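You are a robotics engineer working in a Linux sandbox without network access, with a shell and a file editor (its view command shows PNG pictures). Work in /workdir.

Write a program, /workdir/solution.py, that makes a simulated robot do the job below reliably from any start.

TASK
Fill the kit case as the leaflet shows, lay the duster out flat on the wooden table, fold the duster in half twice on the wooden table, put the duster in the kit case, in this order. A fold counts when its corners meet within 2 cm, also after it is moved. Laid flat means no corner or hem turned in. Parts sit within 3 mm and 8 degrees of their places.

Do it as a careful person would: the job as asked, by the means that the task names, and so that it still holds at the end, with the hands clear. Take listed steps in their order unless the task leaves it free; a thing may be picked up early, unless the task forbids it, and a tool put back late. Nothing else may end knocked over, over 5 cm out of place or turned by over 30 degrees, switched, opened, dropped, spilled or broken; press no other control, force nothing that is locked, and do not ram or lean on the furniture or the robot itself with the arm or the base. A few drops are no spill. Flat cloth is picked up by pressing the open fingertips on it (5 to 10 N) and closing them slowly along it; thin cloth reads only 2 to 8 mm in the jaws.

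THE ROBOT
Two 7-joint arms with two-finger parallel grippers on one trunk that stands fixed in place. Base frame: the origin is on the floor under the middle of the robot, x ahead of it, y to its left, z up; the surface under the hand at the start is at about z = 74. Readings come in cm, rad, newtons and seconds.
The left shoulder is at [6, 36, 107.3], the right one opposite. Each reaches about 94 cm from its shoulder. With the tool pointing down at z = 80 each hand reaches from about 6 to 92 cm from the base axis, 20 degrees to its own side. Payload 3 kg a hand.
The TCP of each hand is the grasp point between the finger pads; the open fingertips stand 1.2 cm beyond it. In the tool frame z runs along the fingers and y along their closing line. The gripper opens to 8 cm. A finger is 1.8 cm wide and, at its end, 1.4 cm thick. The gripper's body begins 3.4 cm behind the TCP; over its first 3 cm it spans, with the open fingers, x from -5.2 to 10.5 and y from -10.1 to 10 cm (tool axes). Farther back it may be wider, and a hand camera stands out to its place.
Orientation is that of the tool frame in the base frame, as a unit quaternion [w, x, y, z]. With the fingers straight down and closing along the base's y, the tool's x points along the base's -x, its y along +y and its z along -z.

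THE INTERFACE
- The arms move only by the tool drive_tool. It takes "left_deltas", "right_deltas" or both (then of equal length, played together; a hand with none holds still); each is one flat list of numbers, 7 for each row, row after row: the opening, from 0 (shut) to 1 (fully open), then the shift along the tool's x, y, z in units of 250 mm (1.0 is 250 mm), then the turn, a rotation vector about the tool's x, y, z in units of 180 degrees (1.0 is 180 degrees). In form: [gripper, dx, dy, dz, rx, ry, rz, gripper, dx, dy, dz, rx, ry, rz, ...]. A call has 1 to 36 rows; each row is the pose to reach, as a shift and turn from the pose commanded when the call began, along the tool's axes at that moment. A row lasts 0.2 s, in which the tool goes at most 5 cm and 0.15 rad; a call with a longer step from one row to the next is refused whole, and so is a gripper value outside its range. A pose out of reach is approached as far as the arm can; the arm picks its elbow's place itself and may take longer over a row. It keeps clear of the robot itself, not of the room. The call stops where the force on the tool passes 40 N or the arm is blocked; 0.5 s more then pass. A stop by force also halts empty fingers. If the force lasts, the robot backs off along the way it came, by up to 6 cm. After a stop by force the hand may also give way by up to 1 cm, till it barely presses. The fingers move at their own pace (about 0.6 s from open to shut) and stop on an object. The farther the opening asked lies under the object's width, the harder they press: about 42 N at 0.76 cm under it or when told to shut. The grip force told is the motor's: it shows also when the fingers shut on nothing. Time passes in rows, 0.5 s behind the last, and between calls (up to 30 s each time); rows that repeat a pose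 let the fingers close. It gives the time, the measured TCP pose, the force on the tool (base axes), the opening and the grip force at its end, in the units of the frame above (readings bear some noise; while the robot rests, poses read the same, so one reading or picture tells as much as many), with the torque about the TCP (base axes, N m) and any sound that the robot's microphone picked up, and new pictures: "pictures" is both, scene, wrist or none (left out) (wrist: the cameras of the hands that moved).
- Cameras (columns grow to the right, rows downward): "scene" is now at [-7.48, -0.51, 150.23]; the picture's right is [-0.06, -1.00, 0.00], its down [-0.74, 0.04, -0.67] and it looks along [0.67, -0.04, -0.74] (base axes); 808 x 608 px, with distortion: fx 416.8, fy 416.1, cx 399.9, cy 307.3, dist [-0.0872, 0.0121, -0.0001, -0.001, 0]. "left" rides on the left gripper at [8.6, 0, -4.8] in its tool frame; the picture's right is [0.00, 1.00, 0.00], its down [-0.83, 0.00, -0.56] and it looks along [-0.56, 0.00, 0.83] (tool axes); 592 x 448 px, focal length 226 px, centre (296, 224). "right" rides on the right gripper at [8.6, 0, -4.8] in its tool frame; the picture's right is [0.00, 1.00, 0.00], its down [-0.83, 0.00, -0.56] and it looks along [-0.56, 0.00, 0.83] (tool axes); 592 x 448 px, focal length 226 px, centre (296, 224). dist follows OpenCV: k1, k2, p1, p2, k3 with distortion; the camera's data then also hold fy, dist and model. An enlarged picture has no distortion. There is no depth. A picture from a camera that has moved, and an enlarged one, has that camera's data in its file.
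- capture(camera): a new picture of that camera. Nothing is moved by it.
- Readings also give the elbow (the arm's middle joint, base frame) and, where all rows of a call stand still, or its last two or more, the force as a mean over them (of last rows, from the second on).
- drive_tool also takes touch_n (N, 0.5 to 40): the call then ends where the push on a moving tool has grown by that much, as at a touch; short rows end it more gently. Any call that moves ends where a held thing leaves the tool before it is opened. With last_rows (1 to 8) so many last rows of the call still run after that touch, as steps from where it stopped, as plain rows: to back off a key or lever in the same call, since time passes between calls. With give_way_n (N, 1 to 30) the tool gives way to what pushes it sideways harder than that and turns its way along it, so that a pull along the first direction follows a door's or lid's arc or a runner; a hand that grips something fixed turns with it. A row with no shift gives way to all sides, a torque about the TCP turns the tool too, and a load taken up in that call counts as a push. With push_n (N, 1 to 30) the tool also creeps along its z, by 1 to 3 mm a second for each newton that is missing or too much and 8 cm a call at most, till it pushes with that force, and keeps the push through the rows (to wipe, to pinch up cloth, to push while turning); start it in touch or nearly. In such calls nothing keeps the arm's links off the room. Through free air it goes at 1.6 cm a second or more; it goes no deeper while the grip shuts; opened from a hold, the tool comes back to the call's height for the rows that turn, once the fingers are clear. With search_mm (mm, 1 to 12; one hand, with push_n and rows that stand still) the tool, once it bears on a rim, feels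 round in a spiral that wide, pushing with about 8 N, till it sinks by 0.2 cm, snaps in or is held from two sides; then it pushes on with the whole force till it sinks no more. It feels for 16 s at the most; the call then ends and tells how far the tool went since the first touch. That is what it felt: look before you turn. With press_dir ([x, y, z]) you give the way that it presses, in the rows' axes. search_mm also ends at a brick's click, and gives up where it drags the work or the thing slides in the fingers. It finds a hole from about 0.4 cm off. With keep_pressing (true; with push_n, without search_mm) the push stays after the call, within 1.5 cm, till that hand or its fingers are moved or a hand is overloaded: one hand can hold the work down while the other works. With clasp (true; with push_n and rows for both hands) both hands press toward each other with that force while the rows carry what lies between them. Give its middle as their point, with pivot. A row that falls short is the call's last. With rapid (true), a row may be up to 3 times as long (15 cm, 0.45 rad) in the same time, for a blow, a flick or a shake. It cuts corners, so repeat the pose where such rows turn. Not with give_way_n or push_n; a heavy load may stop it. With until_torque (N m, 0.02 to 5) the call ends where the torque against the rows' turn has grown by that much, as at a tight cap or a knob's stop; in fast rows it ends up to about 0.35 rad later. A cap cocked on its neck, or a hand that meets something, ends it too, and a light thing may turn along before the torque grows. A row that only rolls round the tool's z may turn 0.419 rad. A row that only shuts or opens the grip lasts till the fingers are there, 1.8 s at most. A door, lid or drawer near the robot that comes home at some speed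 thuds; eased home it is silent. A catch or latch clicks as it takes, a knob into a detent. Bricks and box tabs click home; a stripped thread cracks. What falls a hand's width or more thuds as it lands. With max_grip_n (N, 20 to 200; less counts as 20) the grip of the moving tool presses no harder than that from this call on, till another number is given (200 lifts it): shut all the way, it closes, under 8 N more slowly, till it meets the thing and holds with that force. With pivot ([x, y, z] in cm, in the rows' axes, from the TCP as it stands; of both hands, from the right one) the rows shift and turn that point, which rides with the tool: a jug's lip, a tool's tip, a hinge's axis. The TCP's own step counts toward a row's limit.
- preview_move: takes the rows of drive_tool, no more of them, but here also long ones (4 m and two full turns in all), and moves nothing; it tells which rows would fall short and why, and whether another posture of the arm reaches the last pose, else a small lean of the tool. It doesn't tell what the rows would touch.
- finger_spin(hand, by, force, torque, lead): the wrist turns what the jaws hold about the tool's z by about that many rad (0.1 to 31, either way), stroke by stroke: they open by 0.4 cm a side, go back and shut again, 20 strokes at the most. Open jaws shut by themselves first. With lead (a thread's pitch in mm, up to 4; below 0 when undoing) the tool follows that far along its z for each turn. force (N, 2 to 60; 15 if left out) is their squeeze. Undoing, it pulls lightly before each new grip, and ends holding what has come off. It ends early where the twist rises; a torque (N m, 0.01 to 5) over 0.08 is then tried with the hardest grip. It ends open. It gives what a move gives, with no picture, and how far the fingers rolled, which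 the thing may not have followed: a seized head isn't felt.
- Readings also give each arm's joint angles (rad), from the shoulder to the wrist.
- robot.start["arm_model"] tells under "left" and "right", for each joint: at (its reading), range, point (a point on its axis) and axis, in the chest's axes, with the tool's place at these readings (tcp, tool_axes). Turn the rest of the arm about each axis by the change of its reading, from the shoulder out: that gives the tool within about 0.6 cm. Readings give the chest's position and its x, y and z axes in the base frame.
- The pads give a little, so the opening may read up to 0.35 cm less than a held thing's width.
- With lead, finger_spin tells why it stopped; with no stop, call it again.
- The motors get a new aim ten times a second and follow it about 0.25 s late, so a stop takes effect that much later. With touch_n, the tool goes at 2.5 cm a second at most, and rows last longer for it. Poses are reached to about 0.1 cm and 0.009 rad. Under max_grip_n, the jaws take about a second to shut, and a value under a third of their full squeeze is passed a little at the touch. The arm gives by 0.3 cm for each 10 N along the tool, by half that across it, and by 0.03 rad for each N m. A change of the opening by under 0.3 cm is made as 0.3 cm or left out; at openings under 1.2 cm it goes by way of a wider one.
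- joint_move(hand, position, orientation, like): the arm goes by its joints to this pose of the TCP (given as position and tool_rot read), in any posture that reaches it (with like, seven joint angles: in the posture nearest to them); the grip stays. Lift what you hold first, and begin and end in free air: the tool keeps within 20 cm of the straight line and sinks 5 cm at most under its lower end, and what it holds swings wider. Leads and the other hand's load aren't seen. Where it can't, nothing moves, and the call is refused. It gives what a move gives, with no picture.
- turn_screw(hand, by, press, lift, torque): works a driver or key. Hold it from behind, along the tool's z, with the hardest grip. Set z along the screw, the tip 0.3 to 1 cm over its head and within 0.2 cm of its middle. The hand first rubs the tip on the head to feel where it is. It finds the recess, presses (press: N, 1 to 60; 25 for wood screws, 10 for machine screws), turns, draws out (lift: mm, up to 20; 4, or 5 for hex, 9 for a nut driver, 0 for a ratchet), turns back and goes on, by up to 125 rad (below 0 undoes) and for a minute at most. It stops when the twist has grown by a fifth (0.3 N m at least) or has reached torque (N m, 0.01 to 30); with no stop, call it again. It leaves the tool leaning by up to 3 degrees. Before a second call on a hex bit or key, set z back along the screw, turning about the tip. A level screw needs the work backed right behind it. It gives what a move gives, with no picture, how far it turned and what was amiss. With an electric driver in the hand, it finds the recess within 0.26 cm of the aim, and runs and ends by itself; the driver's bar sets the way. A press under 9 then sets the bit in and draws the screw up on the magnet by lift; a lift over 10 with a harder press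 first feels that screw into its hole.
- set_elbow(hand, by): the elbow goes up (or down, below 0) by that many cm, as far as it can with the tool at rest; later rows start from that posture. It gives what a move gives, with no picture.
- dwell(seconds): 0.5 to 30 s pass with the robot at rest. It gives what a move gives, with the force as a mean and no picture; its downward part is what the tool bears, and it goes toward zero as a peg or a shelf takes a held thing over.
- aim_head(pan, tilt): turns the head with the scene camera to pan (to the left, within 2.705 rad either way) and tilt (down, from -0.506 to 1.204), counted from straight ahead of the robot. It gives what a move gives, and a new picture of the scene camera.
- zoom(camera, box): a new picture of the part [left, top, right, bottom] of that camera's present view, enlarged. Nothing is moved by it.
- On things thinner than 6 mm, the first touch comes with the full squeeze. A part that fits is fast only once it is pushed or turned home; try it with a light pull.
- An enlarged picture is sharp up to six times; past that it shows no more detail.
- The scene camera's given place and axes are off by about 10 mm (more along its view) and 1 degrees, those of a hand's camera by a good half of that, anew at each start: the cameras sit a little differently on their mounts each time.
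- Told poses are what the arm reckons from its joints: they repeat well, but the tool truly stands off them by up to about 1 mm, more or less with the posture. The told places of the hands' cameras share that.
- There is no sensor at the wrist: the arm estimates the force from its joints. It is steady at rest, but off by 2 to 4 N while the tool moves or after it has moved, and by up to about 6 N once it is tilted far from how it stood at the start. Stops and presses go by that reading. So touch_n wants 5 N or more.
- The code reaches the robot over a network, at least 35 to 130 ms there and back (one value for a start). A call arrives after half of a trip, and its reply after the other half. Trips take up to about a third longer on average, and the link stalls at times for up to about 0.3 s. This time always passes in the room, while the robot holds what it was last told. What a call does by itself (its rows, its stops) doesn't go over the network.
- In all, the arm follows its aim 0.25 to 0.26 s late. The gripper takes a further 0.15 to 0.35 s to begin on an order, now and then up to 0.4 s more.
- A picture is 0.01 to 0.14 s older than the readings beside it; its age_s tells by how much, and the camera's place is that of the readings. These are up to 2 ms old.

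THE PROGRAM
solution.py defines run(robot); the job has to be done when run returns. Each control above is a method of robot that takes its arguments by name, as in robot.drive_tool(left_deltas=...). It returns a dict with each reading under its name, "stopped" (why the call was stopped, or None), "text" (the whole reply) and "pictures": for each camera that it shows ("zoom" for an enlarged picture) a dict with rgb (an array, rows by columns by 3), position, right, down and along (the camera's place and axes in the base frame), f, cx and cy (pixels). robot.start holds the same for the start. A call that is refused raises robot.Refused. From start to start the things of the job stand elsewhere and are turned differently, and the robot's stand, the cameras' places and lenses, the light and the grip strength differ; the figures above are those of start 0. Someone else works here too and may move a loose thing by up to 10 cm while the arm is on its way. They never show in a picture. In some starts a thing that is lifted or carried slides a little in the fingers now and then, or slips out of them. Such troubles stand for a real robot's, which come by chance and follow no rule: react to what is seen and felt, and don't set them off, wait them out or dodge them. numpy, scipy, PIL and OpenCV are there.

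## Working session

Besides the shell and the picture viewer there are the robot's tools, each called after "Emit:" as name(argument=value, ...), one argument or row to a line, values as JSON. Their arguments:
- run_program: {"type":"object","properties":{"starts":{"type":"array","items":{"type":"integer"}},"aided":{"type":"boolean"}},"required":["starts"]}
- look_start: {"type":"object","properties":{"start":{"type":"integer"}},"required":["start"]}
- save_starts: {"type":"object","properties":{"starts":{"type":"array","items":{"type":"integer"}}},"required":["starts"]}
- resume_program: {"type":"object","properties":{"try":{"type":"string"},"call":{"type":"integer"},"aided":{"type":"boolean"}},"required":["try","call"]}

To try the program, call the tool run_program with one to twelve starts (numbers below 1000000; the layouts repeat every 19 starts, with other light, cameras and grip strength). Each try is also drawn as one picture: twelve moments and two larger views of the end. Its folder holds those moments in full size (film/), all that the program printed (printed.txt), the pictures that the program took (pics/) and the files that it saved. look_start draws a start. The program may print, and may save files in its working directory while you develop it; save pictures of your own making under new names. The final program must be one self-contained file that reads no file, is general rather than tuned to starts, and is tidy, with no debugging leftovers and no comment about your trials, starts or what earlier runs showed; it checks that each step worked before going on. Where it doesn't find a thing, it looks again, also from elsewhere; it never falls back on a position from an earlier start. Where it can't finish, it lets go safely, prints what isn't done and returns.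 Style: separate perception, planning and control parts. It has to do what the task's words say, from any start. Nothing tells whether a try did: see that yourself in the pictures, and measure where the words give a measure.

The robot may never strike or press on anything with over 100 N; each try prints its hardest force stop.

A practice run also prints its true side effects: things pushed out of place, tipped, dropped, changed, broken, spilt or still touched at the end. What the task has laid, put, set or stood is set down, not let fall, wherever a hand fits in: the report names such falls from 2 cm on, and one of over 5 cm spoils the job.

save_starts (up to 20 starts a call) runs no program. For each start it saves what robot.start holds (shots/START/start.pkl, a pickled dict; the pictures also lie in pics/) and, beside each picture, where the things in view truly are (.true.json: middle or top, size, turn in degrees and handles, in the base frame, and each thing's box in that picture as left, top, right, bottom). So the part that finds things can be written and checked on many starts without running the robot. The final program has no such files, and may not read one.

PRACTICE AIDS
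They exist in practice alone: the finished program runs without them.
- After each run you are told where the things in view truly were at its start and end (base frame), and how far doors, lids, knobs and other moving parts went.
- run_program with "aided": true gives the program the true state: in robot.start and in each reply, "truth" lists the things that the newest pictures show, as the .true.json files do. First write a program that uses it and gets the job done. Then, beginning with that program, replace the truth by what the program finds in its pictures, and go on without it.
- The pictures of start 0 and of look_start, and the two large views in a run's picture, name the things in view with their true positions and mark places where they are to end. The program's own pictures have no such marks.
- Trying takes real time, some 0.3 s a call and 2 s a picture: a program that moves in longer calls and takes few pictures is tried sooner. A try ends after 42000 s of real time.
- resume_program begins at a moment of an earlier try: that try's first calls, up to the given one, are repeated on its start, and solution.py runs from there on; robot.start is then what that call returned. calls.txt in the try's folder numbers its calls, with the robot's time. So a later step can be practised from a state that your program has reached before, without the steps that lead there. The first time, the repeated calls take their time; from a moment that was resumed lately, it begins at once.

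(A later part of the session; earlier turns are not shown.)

```bash
cd /workdir; wc -l src/*.py; cat src/h_plan_duster.py
```

```text
   110 src/a_geometry.py
   120 src/b_pictures.py
   171 src/c_case.py
    83 src/d_table.py
   140 src/e_sheet.py
   193 src/f_parts.py
   204 src/g_room.py
   533 src/h_plan_duster.py
   149 src/i_plan_kit.py
   170 src/k_arms.py
   127 src/m_place.py
   193 src/n_kit.py
   366 src/p_duster.py
  2559 total


PINCH_Z = TABLE_Z + FINGERTIP + 0.2
HALF_FOLD = DUSTER_SIDE / 2


def tipped(point, *angles):
    """The pose in which the middle between the fingertips is at a point."""
    return Pose(point - Pose((0, 0, 0), *angles).place([0, 0, FINGERTIP]), *angles)


class Pinch:
    """Where open fingertips close on the cloth: pressed on it, or with no `push`, from either side of it."""

    def __init__(self, site, yaw, pitch, opening, push=7.0, floor=TABLE_Z):
        self.pose = resting(tipped(at(site, floor), yaw, pitch), opening, floor + 0.15)
        self.opening, self.push = opening, push

    def shifted(self, shift):
        other = copy.copy(self)
        other.pose = self.pose.shifted(shift)
        return other

    def fingertips(self):
        """The corners of the two fingertips' ends."""
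        half = self.opening / 2
        return self.pose.place([[[x, side * y, FINGERTIP] for x in (-0.9, 0.9) for y in (half, half + 1.4)]
                                for side in (-1, 1)])


def poses_of(pinches):
    return {hand: pinch.pose for hand, pinch in pinches.items()}


class Pair:
    """Two hands that hold the duster between them, and move as one."""

    def __init__(self, step):
        across = (step["left"].position - step["right"].position)[:2]
        self.middle = (step["left"].position + step["right"].position)[:2] / 2
        self.span = float(np.linalg.norm(across))
        self.turn = wrap(bearing(across) - 90)
        self.angles = {hand: unwound(hand, step[hand]).angles - [self.turn, 0, 0] for hand in HANDS}

    def splayed(self, angle):
        """The pair with upright hands, whose jaws close at this angle to the held edge, mirroring each other."""
        pair = copy.copy(self)
        pair.angles = {hand: np.array([yaw - wrap(yaw - SIDE[hand] * angle, 180), 0, 0])
                       for hand, (yaw, _, _) in self.angles.items()}
        return pair

    def step(self, middle, z, span=None, turn=0.0):
        half = heading(90 + turn) * (self.span if span is None else span) / 2
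        return {hand: leaned_into_reach(hand, Pose(at(middle + SIDE[hand] * half, z),
                                                   *self.angles[hand] + [turn, 0, 0]))
                for hand in HANDS}

    def can_turn(self, middle, turn=0.0):
        """Whether both wrists get to this turn without unwinding."""
        return all(abs(self.angles[hand][0] + turn - WRIST_MIDDLE[hand]
                       - bearing(pose.position - SHOULDER[hand])) < 150
                   for hand, pose in self.step(middle, 100, None, turn).items())

    def swing(self, middle, low, high, turn=0.0):
        """Steps that lift the duster straight up to `low`, then carry and turn it on the way up."""
        return [self.step(self.middle + (middle - self.middle) * share, low + (high - low) * share ** 0.7,
                          None, self.turn + (turn - self.turn) * share) for share in np.linspace(0, 1, 6)]


def landed(step):
    """The step with the hands so low that their fingers can just open."""
    return {hand: resting(pose, 7.0, TABLE_Z + 0.45) for hand, pose in step.items()}


class Spread:
    """A plan to hold the duster up taut by two tips, and to draw it down on the table.

    The hands start to lift it from the step `held`, and lay it through the (x, z) of `path`.
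    That leaves `slack` cm of its length in wrinkles.
    """

    def __init__(self, pinches, held, pair, lane, path, slack):
        self.pinches, self.held, self.pair = pinches, held, pair
        self.lane, self.path, self.slack = lane, path, slack
        self.way = np.sign(path[-1][0] - path[0][0])
        self.hang = np.array([min(path[0][0], path[-1][0]) + (16 if self.way > 0 else 12), lane])

    def lift(self):
        return Pair(self.held).swing(self.hang, 90, self.path[0][1])

    def takes(self):
        """(pinches, steps that follow them): a hand that has to make room for the other comes first."""
        early = {hand: pinch for hand, pinch in self.pinches.items() if self.held[hand] is not pinch.pose}
        late = {hand: pinch for hand, pinch in self.pinches.items() if hand not in early}
        return [({hand: pinch}, [{hand: pinch.pose.shifted(UP * 4)}, {hand: self.held[hand]}])
                for hand, pinch in early.items()] + [(late, self.lift())]

    def stretched(self):
        return Pair(self.held).step(self.hang, self.path[0][1], min(Pair(poses_of(self.pinches)).span + 16, 44))

    def lay(self, span):
        places = [*self.path[:-2], *np.linspace(*self.path[-2:], 4)]
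        steps = [self.pair.step((x, self.lane + max(span - 31, 0) / 2), z, span) for x, z in places]
        return steps[:-1] + [landed(steps[-1])]


class Fold:
    """A plan to lift the flat duster by its middle line, and to lay it down doubled round `centre`.

    The hanging halves are drawn in over the table's front edge, which brushes both backward.
    Where they bend on to the table, the layers shift against each other; so the hands lean
    forward, and bend them as much the other way.
    """
    OPENING, LEAN = 5.5, 72

    def __init__(self, pinches, front, centre):
        self.pinches, self.front, self.centre = pinches, front, centre
        self.pair, self.length = Pair(poses_of(pinches)), HALF_FOLD - self.OPENING / 2

    def leaning(self, x, z):
        """A step in which the hands lean as far as the table and their reach let them."""
        upright = self.pair.step(np.array([x, self.centre[1]]), z)
        for lean in range(self.LEAN, -1, -3):
            step = {hand: pose.turned([0, 1, 0], lean) for hand, pose in upright.items()}
            if all(clearance([], pose, 0.0) > 0.8 and arm_stretch(hand, pose) < 70 for hand, pose in step.items()):
                break
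        return step

    def lift(self):
        z = PINCH_Z + self.length + 3.2
        return self.pair.swing(np.array([self.front + 5, self.centre[1]]), z, z) + [
            self.leaning(self.front + x, z) for x in (2, -0.5)]

    def lay(self):
        z, end = PINCH_Z + self.length - 3.5, self.centre + [self.length - HALF_FOLD / 2 + 0.7, 0]
        places = [(self.front - 0.5, z), (self.front + 4, z),
                  *np.linspace((self.front + 9, z), (end[0], PINCH_Z + 0.9), 6)[:-1]]
        return [self.leaning(*place) for place in places] + [landed(self.pair.step(end, PINCH_Z))]

    def push_over(self):
        """(step, opening) with which the jaws open on the move, so that the crease falls forward."""
        last = self.lay()[-1]
        return [({hand: pose.shifted([x, 0, up]) for hand, pose in last.items()}, opening)
                for x, up, opening in (*np.linspace((0, 0, 0), (4.5, 0.1, 3), 7)[1:],
                                       *np.linspace((4.5, 0.1, 3), (5.5, 5, 3), 5)[1:])]


def slant_of(corners):
    """How far the folded duster with these corners is turned from lying square to the table's edge."""
    return bearing(corners[:2].sum(0) - corners[2:].sum(0) - perp(corners[1:3].sum(0) - corners[::3].sum(0)))


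class Scoop:
    """A plan to take the folded duster by a corner that hangs over the table's front edge.

    The fingers point along the bearing `way`, and down. One of them comes up under the
    corner, and the other closes down on it.
    """
    OVERHANG, BITE, ROLL = 2.8, 2.9, 38

    def __init__(self, hand, front, corner, slant, way):
        self.hand, self.side = hand, np.sign(way)
        self.attitude = Pose((0, 0, 0), way - 90 * self.side, 0, self.ROLL * self.side)
        x = front - 0.35 - 0.9 * abs(heading(way)[1])
        self.entry = at(corner + heading(slant) * (x - corner[0]), TABLE_Z)
        self.held = self.entry[:2] + [0, self.side * self.BITE]      # the duster's point at the fingertips
        self.pitch = slant - 45 - way        # the hand's pitch when the diagonal of a square hangs plumb

    def step(self, under, up, opening=FULL_OPENING):
        """The step in which the lower fingertip is so far under the corner, and so far above the table."""
        fingertip = self.attitude.place([0, -self.side * opening / 2, FINGERTIP])
        return {self.hand: self.attitude.moved_to(self.entry + [0, self.side * under, up] - fingertip)}

    def way_in(self):
        return [self.step(*place) for place in ((-3, 6), (-3, -3), (1.7, -3), (2.0, -1.2), (self.BITE, 0.6))]

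    def closing(self):
        """(step, opening) with which the jaws shut, while the lower finger keeps its place under the cloth."""
        return [(self.step(self.BITE, 0.6 + (FULL_OPENING - opening) * 0.15, max(opening, 0.6)), opening)
                for opening in (*np.linspace(FULL_OPENING, 0.6, 9)[1:], 0.0)]

    def undoing(self):
        """(step, opening) with which the jaws lay the corner back, and leave it."""
        return self.closing()[-2::-1] + [(self.step(*place), FULL_OPENING) for place in ((1, 0), (-3, 0), (-3, 6))]

    def lift(self):
        """Steps that peel a square off the table along its diagonal."""
        start, inward = self.closing()[-1][0][self.hand].position, at(heading(-45), 0)
        return [{self.hand: leaned_into_reach(self.hand, Pose(start + inward * along + UP * up, 45, pitch, roll))}
                for along, up, pitch, roll in ((2, 5, self.pitch / 2, -30), (7, 13, self.pitch, -15),
                                               (14, 26, self.pitch, 0))]


class Turnover:
    """A plan to carry the right end of the duster, folded once, over on to its left end.

    The left hand scoops its two corners, and the right hand pinches the end of the crease.
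    The hands lean away from each other, since one arm has to pass behind the other.
    """
    SLANT = -11.0
    # share of the way, height, the left hand's pitch and roll, the right hand's lean
    RISE = ((0.06, 3.5, -14, 30, 18), (0.2, 8, -20, 18, 22), (0.38, 11.8, -14, 8, 26), (0.5, 12.4, -8, 2, 27))
    FALL = ((0.6, 10.6, -2, -5, 27), (0.73, 7.8, 2, -14, 27), (0.88, 3.4, 2, -23, 24), (0.97, 0.8, 0, -25, 20),
            (1.0, 0.0, 0, -25, 19))

    def __init__(self, front, corners, way):
        slant = slant_of(corners)
        inward, along = heading(slant), heading(slant + 90)
        self.scoop = Scoop("left", front, corners[3], slant, way)
        self.pinch = Pinch(corners[0] + along * 2.2 - inward * 1.55, slant + 180, -16, 5.0, 9.0)
        self.bite = np.array([inward, along]) @ (self.scoop.held - corners[3])
        self.starts = [pose.place([0, 0, FINGERTIP]) for pose in (self.scoop.closing()[-1][0]["left"], self.pinch.pose)]
        self.aim_at(corners[2], corners[1])

    def aim_at(self, near, far):
        """Sets the places of the two corners of the end that stays."""
        self.near, self.far, self.slant = near, far, bearing(far - near)
        inward, self.along = heading(self.slant), heading(self.slant + 90)
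        self.ends = [at(near + inward * (self.bite[0] - 0.6) - self.along * (self.bite[1] - 0.25), TABLE_Z + 1.7),
                     at(far - inward * 2.4 - self.along * 3.8, TABLE_Z + 1.9)]

    def step(self, share, up, pitch, roll, lean):
        left, right = (start + (end - start) * share + UP * up for start, end in zip(self.starts, self.ends))
        return {"left": tipped(left, self.slant * min(2 * share, 1) - 0.85 * roll, pitch, roll),
                "right": leaned_into_reach("right", tipped(right, self.slant + 180, -lean))}

    def rise(self):
        return [self.step(*row) for row in self.RISE]

    def fall(self):
        return [self.step(*row) for row in self.FALL]

    def letting_go(self, hand):
        """(step, opening) with which a hand's rear finger lays over what the jaws have held upright."""
        length, up, roll = (3.5, 1.2, 0) if hand == "left" else (6.0, 0.5, -15)
        pose = self.fall()[-1][hand]
        moves = [(share, up * share) for share in np.linspace(0, 1, 3 + int(length))[1:]] + [(1, up + k) for k in (1, 2, 3.5, 5)]
        return [({hand: tipped(pose.place([0, 0, FINGERTIP]) + at(self.along * length * share, z),
                               *pose.angles + [0, 0, roll * share])}, min(length * share, 3.0)) for share, z in moves]


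def hems(sheet, trailing):
    """(cost, tip, tip) of the stretches of the outline that may be hems, counter-clockwise.

    The duster's own corners stand far out and are pointed. Those that trailed when it was
    last laid (`trailing` is 1 for the far side, -1 for the near) lie most openly.
    """
    ends = [sheet.tip_at(tip.index + way * int(run / OUTLINE_STEP - 3))
            for tip in sheet.tips if tip.crisp for way, run in zip((-1, 1), tip.runs)]
    ends = [end for end in ends if dist(end.place, sheet.tip_near(end.place).place) > 4]
    found = []
    for a, b in itertools.permutations(sheet.tips + ends, 2):
        length, count = dist(a.place, b.place), (b.index - a.index) % len(sheet.outline)
        if 19 < length < DUSTER_SIDE + 2.5 and count < len(sheet.outline) / 2:
            doubt = sum(np.clip(tip.angle - 92, 0, 50) / 21 - dist(tip.place, sheet.middle) / 6 - 0.25 * tip.crisp
                        for tip in (a, b))
            trailed = max(trailing * (tip.place - sheet.middle)[0] for tip in (a, b))
            too_long = max(length - DUSTER_SIDE - (sheet.area > 850), 0)
            found.append((5.5 + doubt + 3.7 * too_long - trailed / 36, a, b))
    return found


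def side_of(a, b):
    """Where the hem from tip a to tip b lies: 0 on the far side, 1 left, -1 right, 2 next to the robot."""
    facing = wrap(bearing(b.place - a.place) - 90)
    return 2 if abs(facing) > 125 else int(np.sign(facing)) * int(abs(facing) > 45)


def likely_corners(sheet):
    """The tips: first those that stand out like the duster's own corners and lie near the robot."""
    return cheapest((max(tip.angle, 90) - 40 * tip.crisp - 4 * np.clip(min(tip.runs), 10, 20)
                     - 2 * dist(tip.place, sheet.middle) + tip.place[0], tip) for tip in sheet.tips)


def kite_flank(sheet, head):
    """The point on the side of the trailing end, after the duster was dragged by `head`."""
    spokes = sheet.outline - head.place
    reach = np.linalg.norm(spokes, axis=1)
    aside = np.abs(spokes @ perp(unit(spokes[reach.argmax()])))
    return sheet.tip_at(int(np.where(reach > min(DUSTER_SIDE, reach.max() - 3), aside, -1).argmax()))


class DusterPlanner:
    """Works out where the hands take the duster, and where they lay it down."""

    def __init__(self, table, case):
        self.table, self.case = table, case
        self.obstacles = fixtures(table) + case_solids(case) + [
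            Solid.box(case.place([ROW_X, 0], TABLE_Z), [3.0, 10.0, 10.0], about(UP, case.yaw))]
        self.case_side = case.place([CASE_HALF, CASE_HALF * [-1, 1]])[:, 1].max()
< truncated lines 306-312 >
...ngertips on the table."""
        step = poses_of(pinches)
        if any(hand in step and dist(step[hand].position, pose.position) < 2
               and dist(step[hand].axes, pose.axes) < 0.15 for hand, pose in self.refused):
            return False
        return (all(self.table.holds(pinch.fingertips(), -0.3).all()
                    and is_free(self.obstacles, {hand: pinch.pose}, pinch.opening)
                    for hand, pinch in pinches.items())
                and (len(step) < 2 or min(arms_gap({hand: pose.raised_to(z) for hand, pose in step.items()})
                                          for z in (PINCH_Z, 90)) > 0.6))

    def easiest(self, hand, pinches, shift=np.zeros(3)):
        """(cost, pinch) of the pinch that suits the arm best among those that fit, also when shifted; or None."""
        rated = sorted(((abs(pinch.pose.angles[1]) / 12 + strain(hand, pinch.pose), pinch) for pinch in pinches),
                       key=lambda choice: choice[0])
        return next(((cost, pinch) for cost, pinch in rated if self.allows({hand: pinch})
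                     and (not shift.any() or self.allows({hand: pinch.shifted(shift)}))), None)

    def pinches(self, hand, sheet, tip, leeway=5.0):
        """(cost, pinch) of the ways to take a tip from either side of it, at most `leeway` too far inside."""
        depth, opening = np.clip(2.1 / np.tan(np.radians(tip.angle / 2)), 1.3, 3.5), 7.5 if tip.angle < 125 else 5.0
        if self.peeling:
            depth, opening = 6.2, 5.0
        choices = []
        for skew, flip in itertools.product((0, -15, 15), (0, 180)):
            aside = 0.55 * np.sign(skew) * np.sin(np.radians(tip.angle))
            for more in np.arange(0, leeway + 0.1, 1.25):
                site = tip.place + tip.inward * (depth + more) - perp(tip.inward) * aside
                choice = self.easiest(hand, (Pinch(site, bearing(tip.inward) + skew + flip, pitch, opening,
                                                   floor=self.case.floor(site)) for pitch in (0, -12, 12, -24, 24)))
                if choice:
                    cost = abs(skew) / 8 + 2 * more + choice[0] + (wrist_turn(hand, choice[1].pose) / 150) ** 2
                    choices.append((cost, choice[1]))
                    break
        for _, pinch in choices:
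            if max(sheet.depth(corners).max() for corners in pinch.fingertips()) < 0.25:
                pinch.push = 0.0
        return choices

    def drag(self, hand):
        """Steps that hang the duster from one hand and draw it out along the table, to the left."""
        x, y = max(self.table.front + 16, 46), np.clip(self.case_side + 10, -16, self.table.left - 52)
        places = ((x, y, 123), (x, y + 3, 118), (x, y + 24, 94), (x, y + 45, PINCH_Z + 1))
        if hand == "right":
            places = ((x - 4, self.lane - 5, 116), (x, self.lane, 100), (x, self.lane + 12, PINCH_Z + 2))
        return [{hand: leaned_into_reach(hand, Pose(place, WRIST_MIDDLE[hand]))} for place in places]

    def holding(self, pinches, may_swing):
        """The step from which both hands lift the duster, or None.

        Where the arms would be in each other's way, the far hand first swings its tip aside.
        """
        step = poses_of(pinches)
        near, far = sorted(HANDS, key=lambda hand: step[hand].position[0])
        pair = Pair(step)
        for swing in np.sign(pair.turn) * np.array([0, -25, -45, -60] if may_swing and abs(pair.turn) > 40 else [0]):
            held = dict(step)
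            if swing:
                spoke = heading(bearing(step[far].position - step[near].position) + swing) * min(pair.span + 1, 25)
                held[far] = leaned_into_reach(far, Pose(at(step[near].position[:2] + spoke, PINCH_Z + 6),
                                                        *step[far].angles + [swing, 0, 0]))
            if is_free(self.obstacles, {far: held[far]}) and all(
                    arms_gap(step, 2.5) > 0.6 for step in (held, *Pair(held).swing(pair.middle, 90, 100)[:3])):
                return held
        return None

    def spread(self, sheet, a, b, is_hem, leeway=5.0):
        """The best plan to spread the duster from two tips, or None.

        A hem is laid with the same face up, since turning it over twists its corners. Where that
        allows, it is drawn away from the robot, so that the table's edge wipes the trailing hem open.
        """
        away = is_hem and side_of(a, b) != 2
        tips = (b, a) if away or b.place[1] > a.place[1] else (a, b)
        turn, across = wrap(bearing(tips[0].place - tips[1].place) - 90), perp(unit(b.place - a.place))
        options = cheapest((first + second + sum(abs(wrap(pinch.pose.yaw - turn)) for pinch in (left, right)) / 120,
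                            {"left": left, "right": right}) for (first, left), (second, right) in itertools.product(
                                *(self.pinches(hand, sheet, tip, leeway) for hand, tip in zip(HANDS, tips))))
        options = (pinches for pinches in options if Pair(poses_of(pinches)).can_turn((self.table.front + 14, self.lane)))
        for pinches in itertools.islice(options, 8):
            held, inset = self.holding(pinches, away), abs((Pair(poses_of(pinches)).middle - a.place) @ across)
            plan = held and self.fit_spread(pinches, held, away, np.clip(inset, 1.2, 3.0), is_hem)
            if plan:
                return plan
        return None

    def paths(self, lane, away, inset, is_hem):
        """(path, slack) of the ways to lay the duster between the table's edge and the leaflet, the best first."""
        front, back = self.table.front, self.table.clear_to(lane - 19, lane + 19) - 0.7
        margin = np.clip(back - front - DUSTER_SIDE - 0.5, 1.7, 3.5) if is_hem else 9.0
        length = DUSTER_SIDE - inset
        z = PINCH_Z + length
        if away:
            wipe = [(front - 3, z + 3), (front - 3, z - 7), (front + margin + 7.5, z - 7)]
            return [(wipe + [(front + margin + length - slack, PINCH_Z)], slack) for slack in (0, 2, 4, 6)]
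        first = min(back, front + 42)
        return [([(first, z + 4), (first - 0.5, z), (first - 4, z - 1.5), (front + margin + inset, PINCH_Z)], 0)]

    def fit_spread(self, pinches, held, away, inset, is_hem):
        """The plan that takes the duster from these pinches clear of the room, or None."""
        for splay, lane in itertools.product((45, 25, 60, 0), self.lane + np.array([0, 5])):
            for path, slack in self.paths(lane, away, inset, is_hem):
                plan = Spread(pinches, held, Pair(poses_of(pinches)).splayed(splay if away else -splay), lane, path, slack)
                *steps, last = plan.lay(DUSTER_SIDE - 2.5)
                if (all(plan.pair.can_turn(np.array([x, lane])) for x, _ in path) and is_free(self.obstacles, last, 7.0)
                        and all(is_free(self.obstacles, step) for step in steps[:2] + plan.lift()[1::2])):
                    return plan
        return None

    def fetch(self, tip, length):
        """(hand, press, shift) of a stroke that slides a tip so far toward the middle of the work space, or None."""
        shift = at(unit([self.table.front + 16, self.lane] - tip.place) * length, 0)
        hands = sorted(HANDS, key=lambda hand: dist(SHOULDER[hand][:2], tip.place))
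        for inside, hand in itertools.product((3.3, 5.5, 8), hands):
            press = self.stroke(hand, tip.place + tip.inward * inside, shift)
            if press:
                return hand, press, shift
        return None

    def fetches(self, sheet, tips):
        """The shortest strokes after which the hem between two tips can be taken well; None if there are none.

        A tip that needn't move has no stroke.
        """
        strokes = [{0: None, **{length: self.fetch(tip, length) for length in (4.5, 8, 11)}} for tip in tips]
        for lengths in sorted(itertools.product(*strokes), key=sum)[:12]:
            chosen = [options[length] for options, length in zip(strokes, lengths)]
            if all(stroke or not length for stroke, length in zip(chosen, lengths)):
                moved = [tip.shifted(stroke[2][:2] * 0.8) if stroke else tip for tip, stroke in zip(tips, chosen)]
                if self.spread(sheet, *moved, True, 0.0):
                    return chosen
        return None

    def stroke(self, hand, site, shift):
        """The press of shut fingertips on a site, from which they are free to slide by `shift`; or None."""
        for yaws in ((0, 180), (30, -30, 60, -60, 90, -90)):
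            choice = self.easiest(hand, (Pinch(site, yaw, pitch, 0.0, 6.0) for yaw in yaws
                                         for pitch in (0, 8, -8, 16, -16)), shift)
            if choice:
                return choice[1]
        return None

    def smoothing(self, sheet):
        """(presses, shifts) that draw the corners of a nearly flat duster out square, two at a time."""
        corners = sheet.quadrilateral()
        middle = corners.mean(0)
        turn = np.mean([wrap(bearing(corner - middle) - 45, 90) for corner in corners])
        spokes = heading(turn - 45 + 90 * np.arange(4)).T
        tips = np.array([max(corner, sheet.outline[(sheet.outline @ spoke).argmax()], key=spoke.dot)
                         for corner, spoke in zip(corners, spokes)])
        square = spokes * (DUSTER_SIDE + 0.4) / np.sqrt(2)
        back = self.table.clear_to(middle[1] - 19, middle[1] + 19)
        middle[0] = min(max(middle[0], self.table.front + 1 + square[:, 0].max()), back - 1.5 - square[:, 0].max())
        shifts, strokes = middle + square - tips, []
        for way, ends in sorted(((1, [1, 0]), (-1, [2, 3])), key=lambda hem: hem[0] * shifts[hem[1], 0].sum()):
            pulls = {hand: np.array([way * max(way * shifts[k, 0], 0), shifts[k, 1], 0]) for hand, k in zip(HANDS, ends)}
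            presses = {hand: self.stroke(hand, tips[k] - spokes[k] * 2.7, pulls[hand]) for hand, k in zip(HANDS, ends)}
            if all(presses.values()) and self.allows(presses):
                strokes.append((presses, pulls))
        return strokes

    def first_fold(self, corners, trailing):
        """The plan for the flat duster with these corners, or None.

        The middle line is measured from the hem that trailed, since that one lies without slack.
        """
        ends = {}
        for hand, far, near in (("right", *corners[[0, 3]]), ("left", *corners[[1, 2]])):
            slack = np.clip(DUSTER_SIDE - dist(far, near), 0, 1.2)
            ends[hand] = (far + near) / 2 + unit(near - far) * trailing * slack / 2
        across = unit(ends["left"] - ends["right"])
        choices = {hand: self.easiest(hand, (Pinch(end - SIDE[hand] * across * 1.3, bearing(-SIDE[hand] * across),
                                                   pitch, Fold.OPENING) for pitch in (0, 8, 14)))
                   for hand, end in ends.items()}
        pinches = {hand: choice[1] for hand, choice in choices.items() if choice}
        if len(pinches) < 2 or not self.allows(pinches):
            return None
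        for x, y in itertools.product((14, 12.5, 16), (0, 3, -3, 6)):
            plan = Fold(pinches, self.table.front, np.array([self.table.front + x, self.strip_end + HALF_FOLD + y]))
            if plan.pair.can_turn(plan.centre) and all(
                    is_free(self.obstacles, step, 3.0) for step in plan.lift()[-3:] + plan.lay()):
                return plan
        return None

    def slide(self, corners, k, y, slant, sites, opening):
        """(presses, shifts, turn) that slide the folded duster till its k-th corner overhangs at y, with this slant.

        None if it lies so already, and nothing if the hands can't press on their `sites`.
        """
        goal, turn = np.array([self.table.front - Scoop.OVERHANG, y]), slant - slant_of(corners)
        if np.all(np.abs([*(goal - corners[k]), turn]) < [0.5, 2.0, 4.0]):
            return None
        shifts = {hand: at(goal + about(UP, turn)[:2, :2] @ (site - corners[k]) - site, 0) for hand, site in sites.items()}
        choices = {hand: self.easiest(hand, (Pinch(site, slant - turn, pitch, opening, 5.0) for pitch in (0, 8, 16, -8)),
                                      shifts[hand]) for hand, site in sites.items()}
        return ({hand: choice[1] for hand, choice in choices.items()}, shifts, turn) if all(choices.values()) else ()

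    def slide_half(self, corners):
        inward, along = heading(slant_of(corners)), heading(slant_of(corners) + 90)
        sites = {"left": corners[2] + inward * 5.5 - along * 4, "right": corners[3] + inward * 5.5 + along * 4}
        return self.slide(corners, 3, self.strip_end, Turnover.SLANT, sites, 3.0)

    def slide_quarter(self, corners):
        site = corners.mean(0) - heading(slant_of(corners)) * 2
        return self.slide(corners, 2, np.clip(corners[2, 1], self.case_side + 20, self.strip_end + 26), 0.0, {"left": site}, 6.5)

    def turnovers(self, corners):
        """The plans to fold the duster the second time, the best first."""
        plans = (Turnover(self.table.front, corners, way) for way in (58, 64, 70))
        return [plan for plan in plans if self.allows({"right": plan.pinch})]

    def scoops(self, corners):
        """The plans to take the folded duster by its four overhanging corners, the best first."""
        return [Scoop("right", self.table.front, corners[2], slant_of(corners), way) for way in (-58, -64, -70)]

    def in_tray(self, along, up, pitch, roll, opening=0.0):
        """A step over the tray's diagonal, in which the hand keeps as much of its pitch as it has room for."""
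        place = self.case.place(TRAY_MIDDLE + heading(-45) * along, TRAY_Z + up)
        poses = [leaned_into_reach("right", Pose(place, self.case.yaw + 45, less, roll))
                 for less in np.linspace(pitch, 0, 8)]
        return {"right": max(poses, key=lambda pose: min(clearance(self.obstacles, pose, opening), 0.6))}

    def stow(self, scoop):
        """Steps that lay the hanging duster in the tray, from its far right corner to its near left."""
        return [self.in_tray(along, up, scoop.pitch, roll) for along, up, roll in (
            (9, 28, 0), (9, 22, 0), (3, 17, -8), (-3, 10.5, -15), (-6.8, 5, -15), (-7.2, 2.7, -15))]

    def is_stowed(self, sheet):
        """Whether this is the outline of the duster lying neatly folded on the tray's floor."""
        inside = np.abs(self.case.local(sheet.outline) - TRAY_MIDDLE) < TRAY_HALF + 0.5
        return bool(inside.all()) and sheet.is_quarter()

    def leave(self, scoop):
        """(step, opening) with which the upper finger lays the held corners over, and the hand leaves the tray."""
        places = [*np.linspace((-7.2, 2.7, -15, 0), (-10, 4.4, -10, 4), 7)[1:],
                  *np.linspace((-10, 4.4, -10, 4), (-12, 9, 0, 4), 6)[1:]]
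        return [(self.in_tray(along, up, scoop.pitch / 2, roll, opening), opening) for along, up, roll, opening in places]
```

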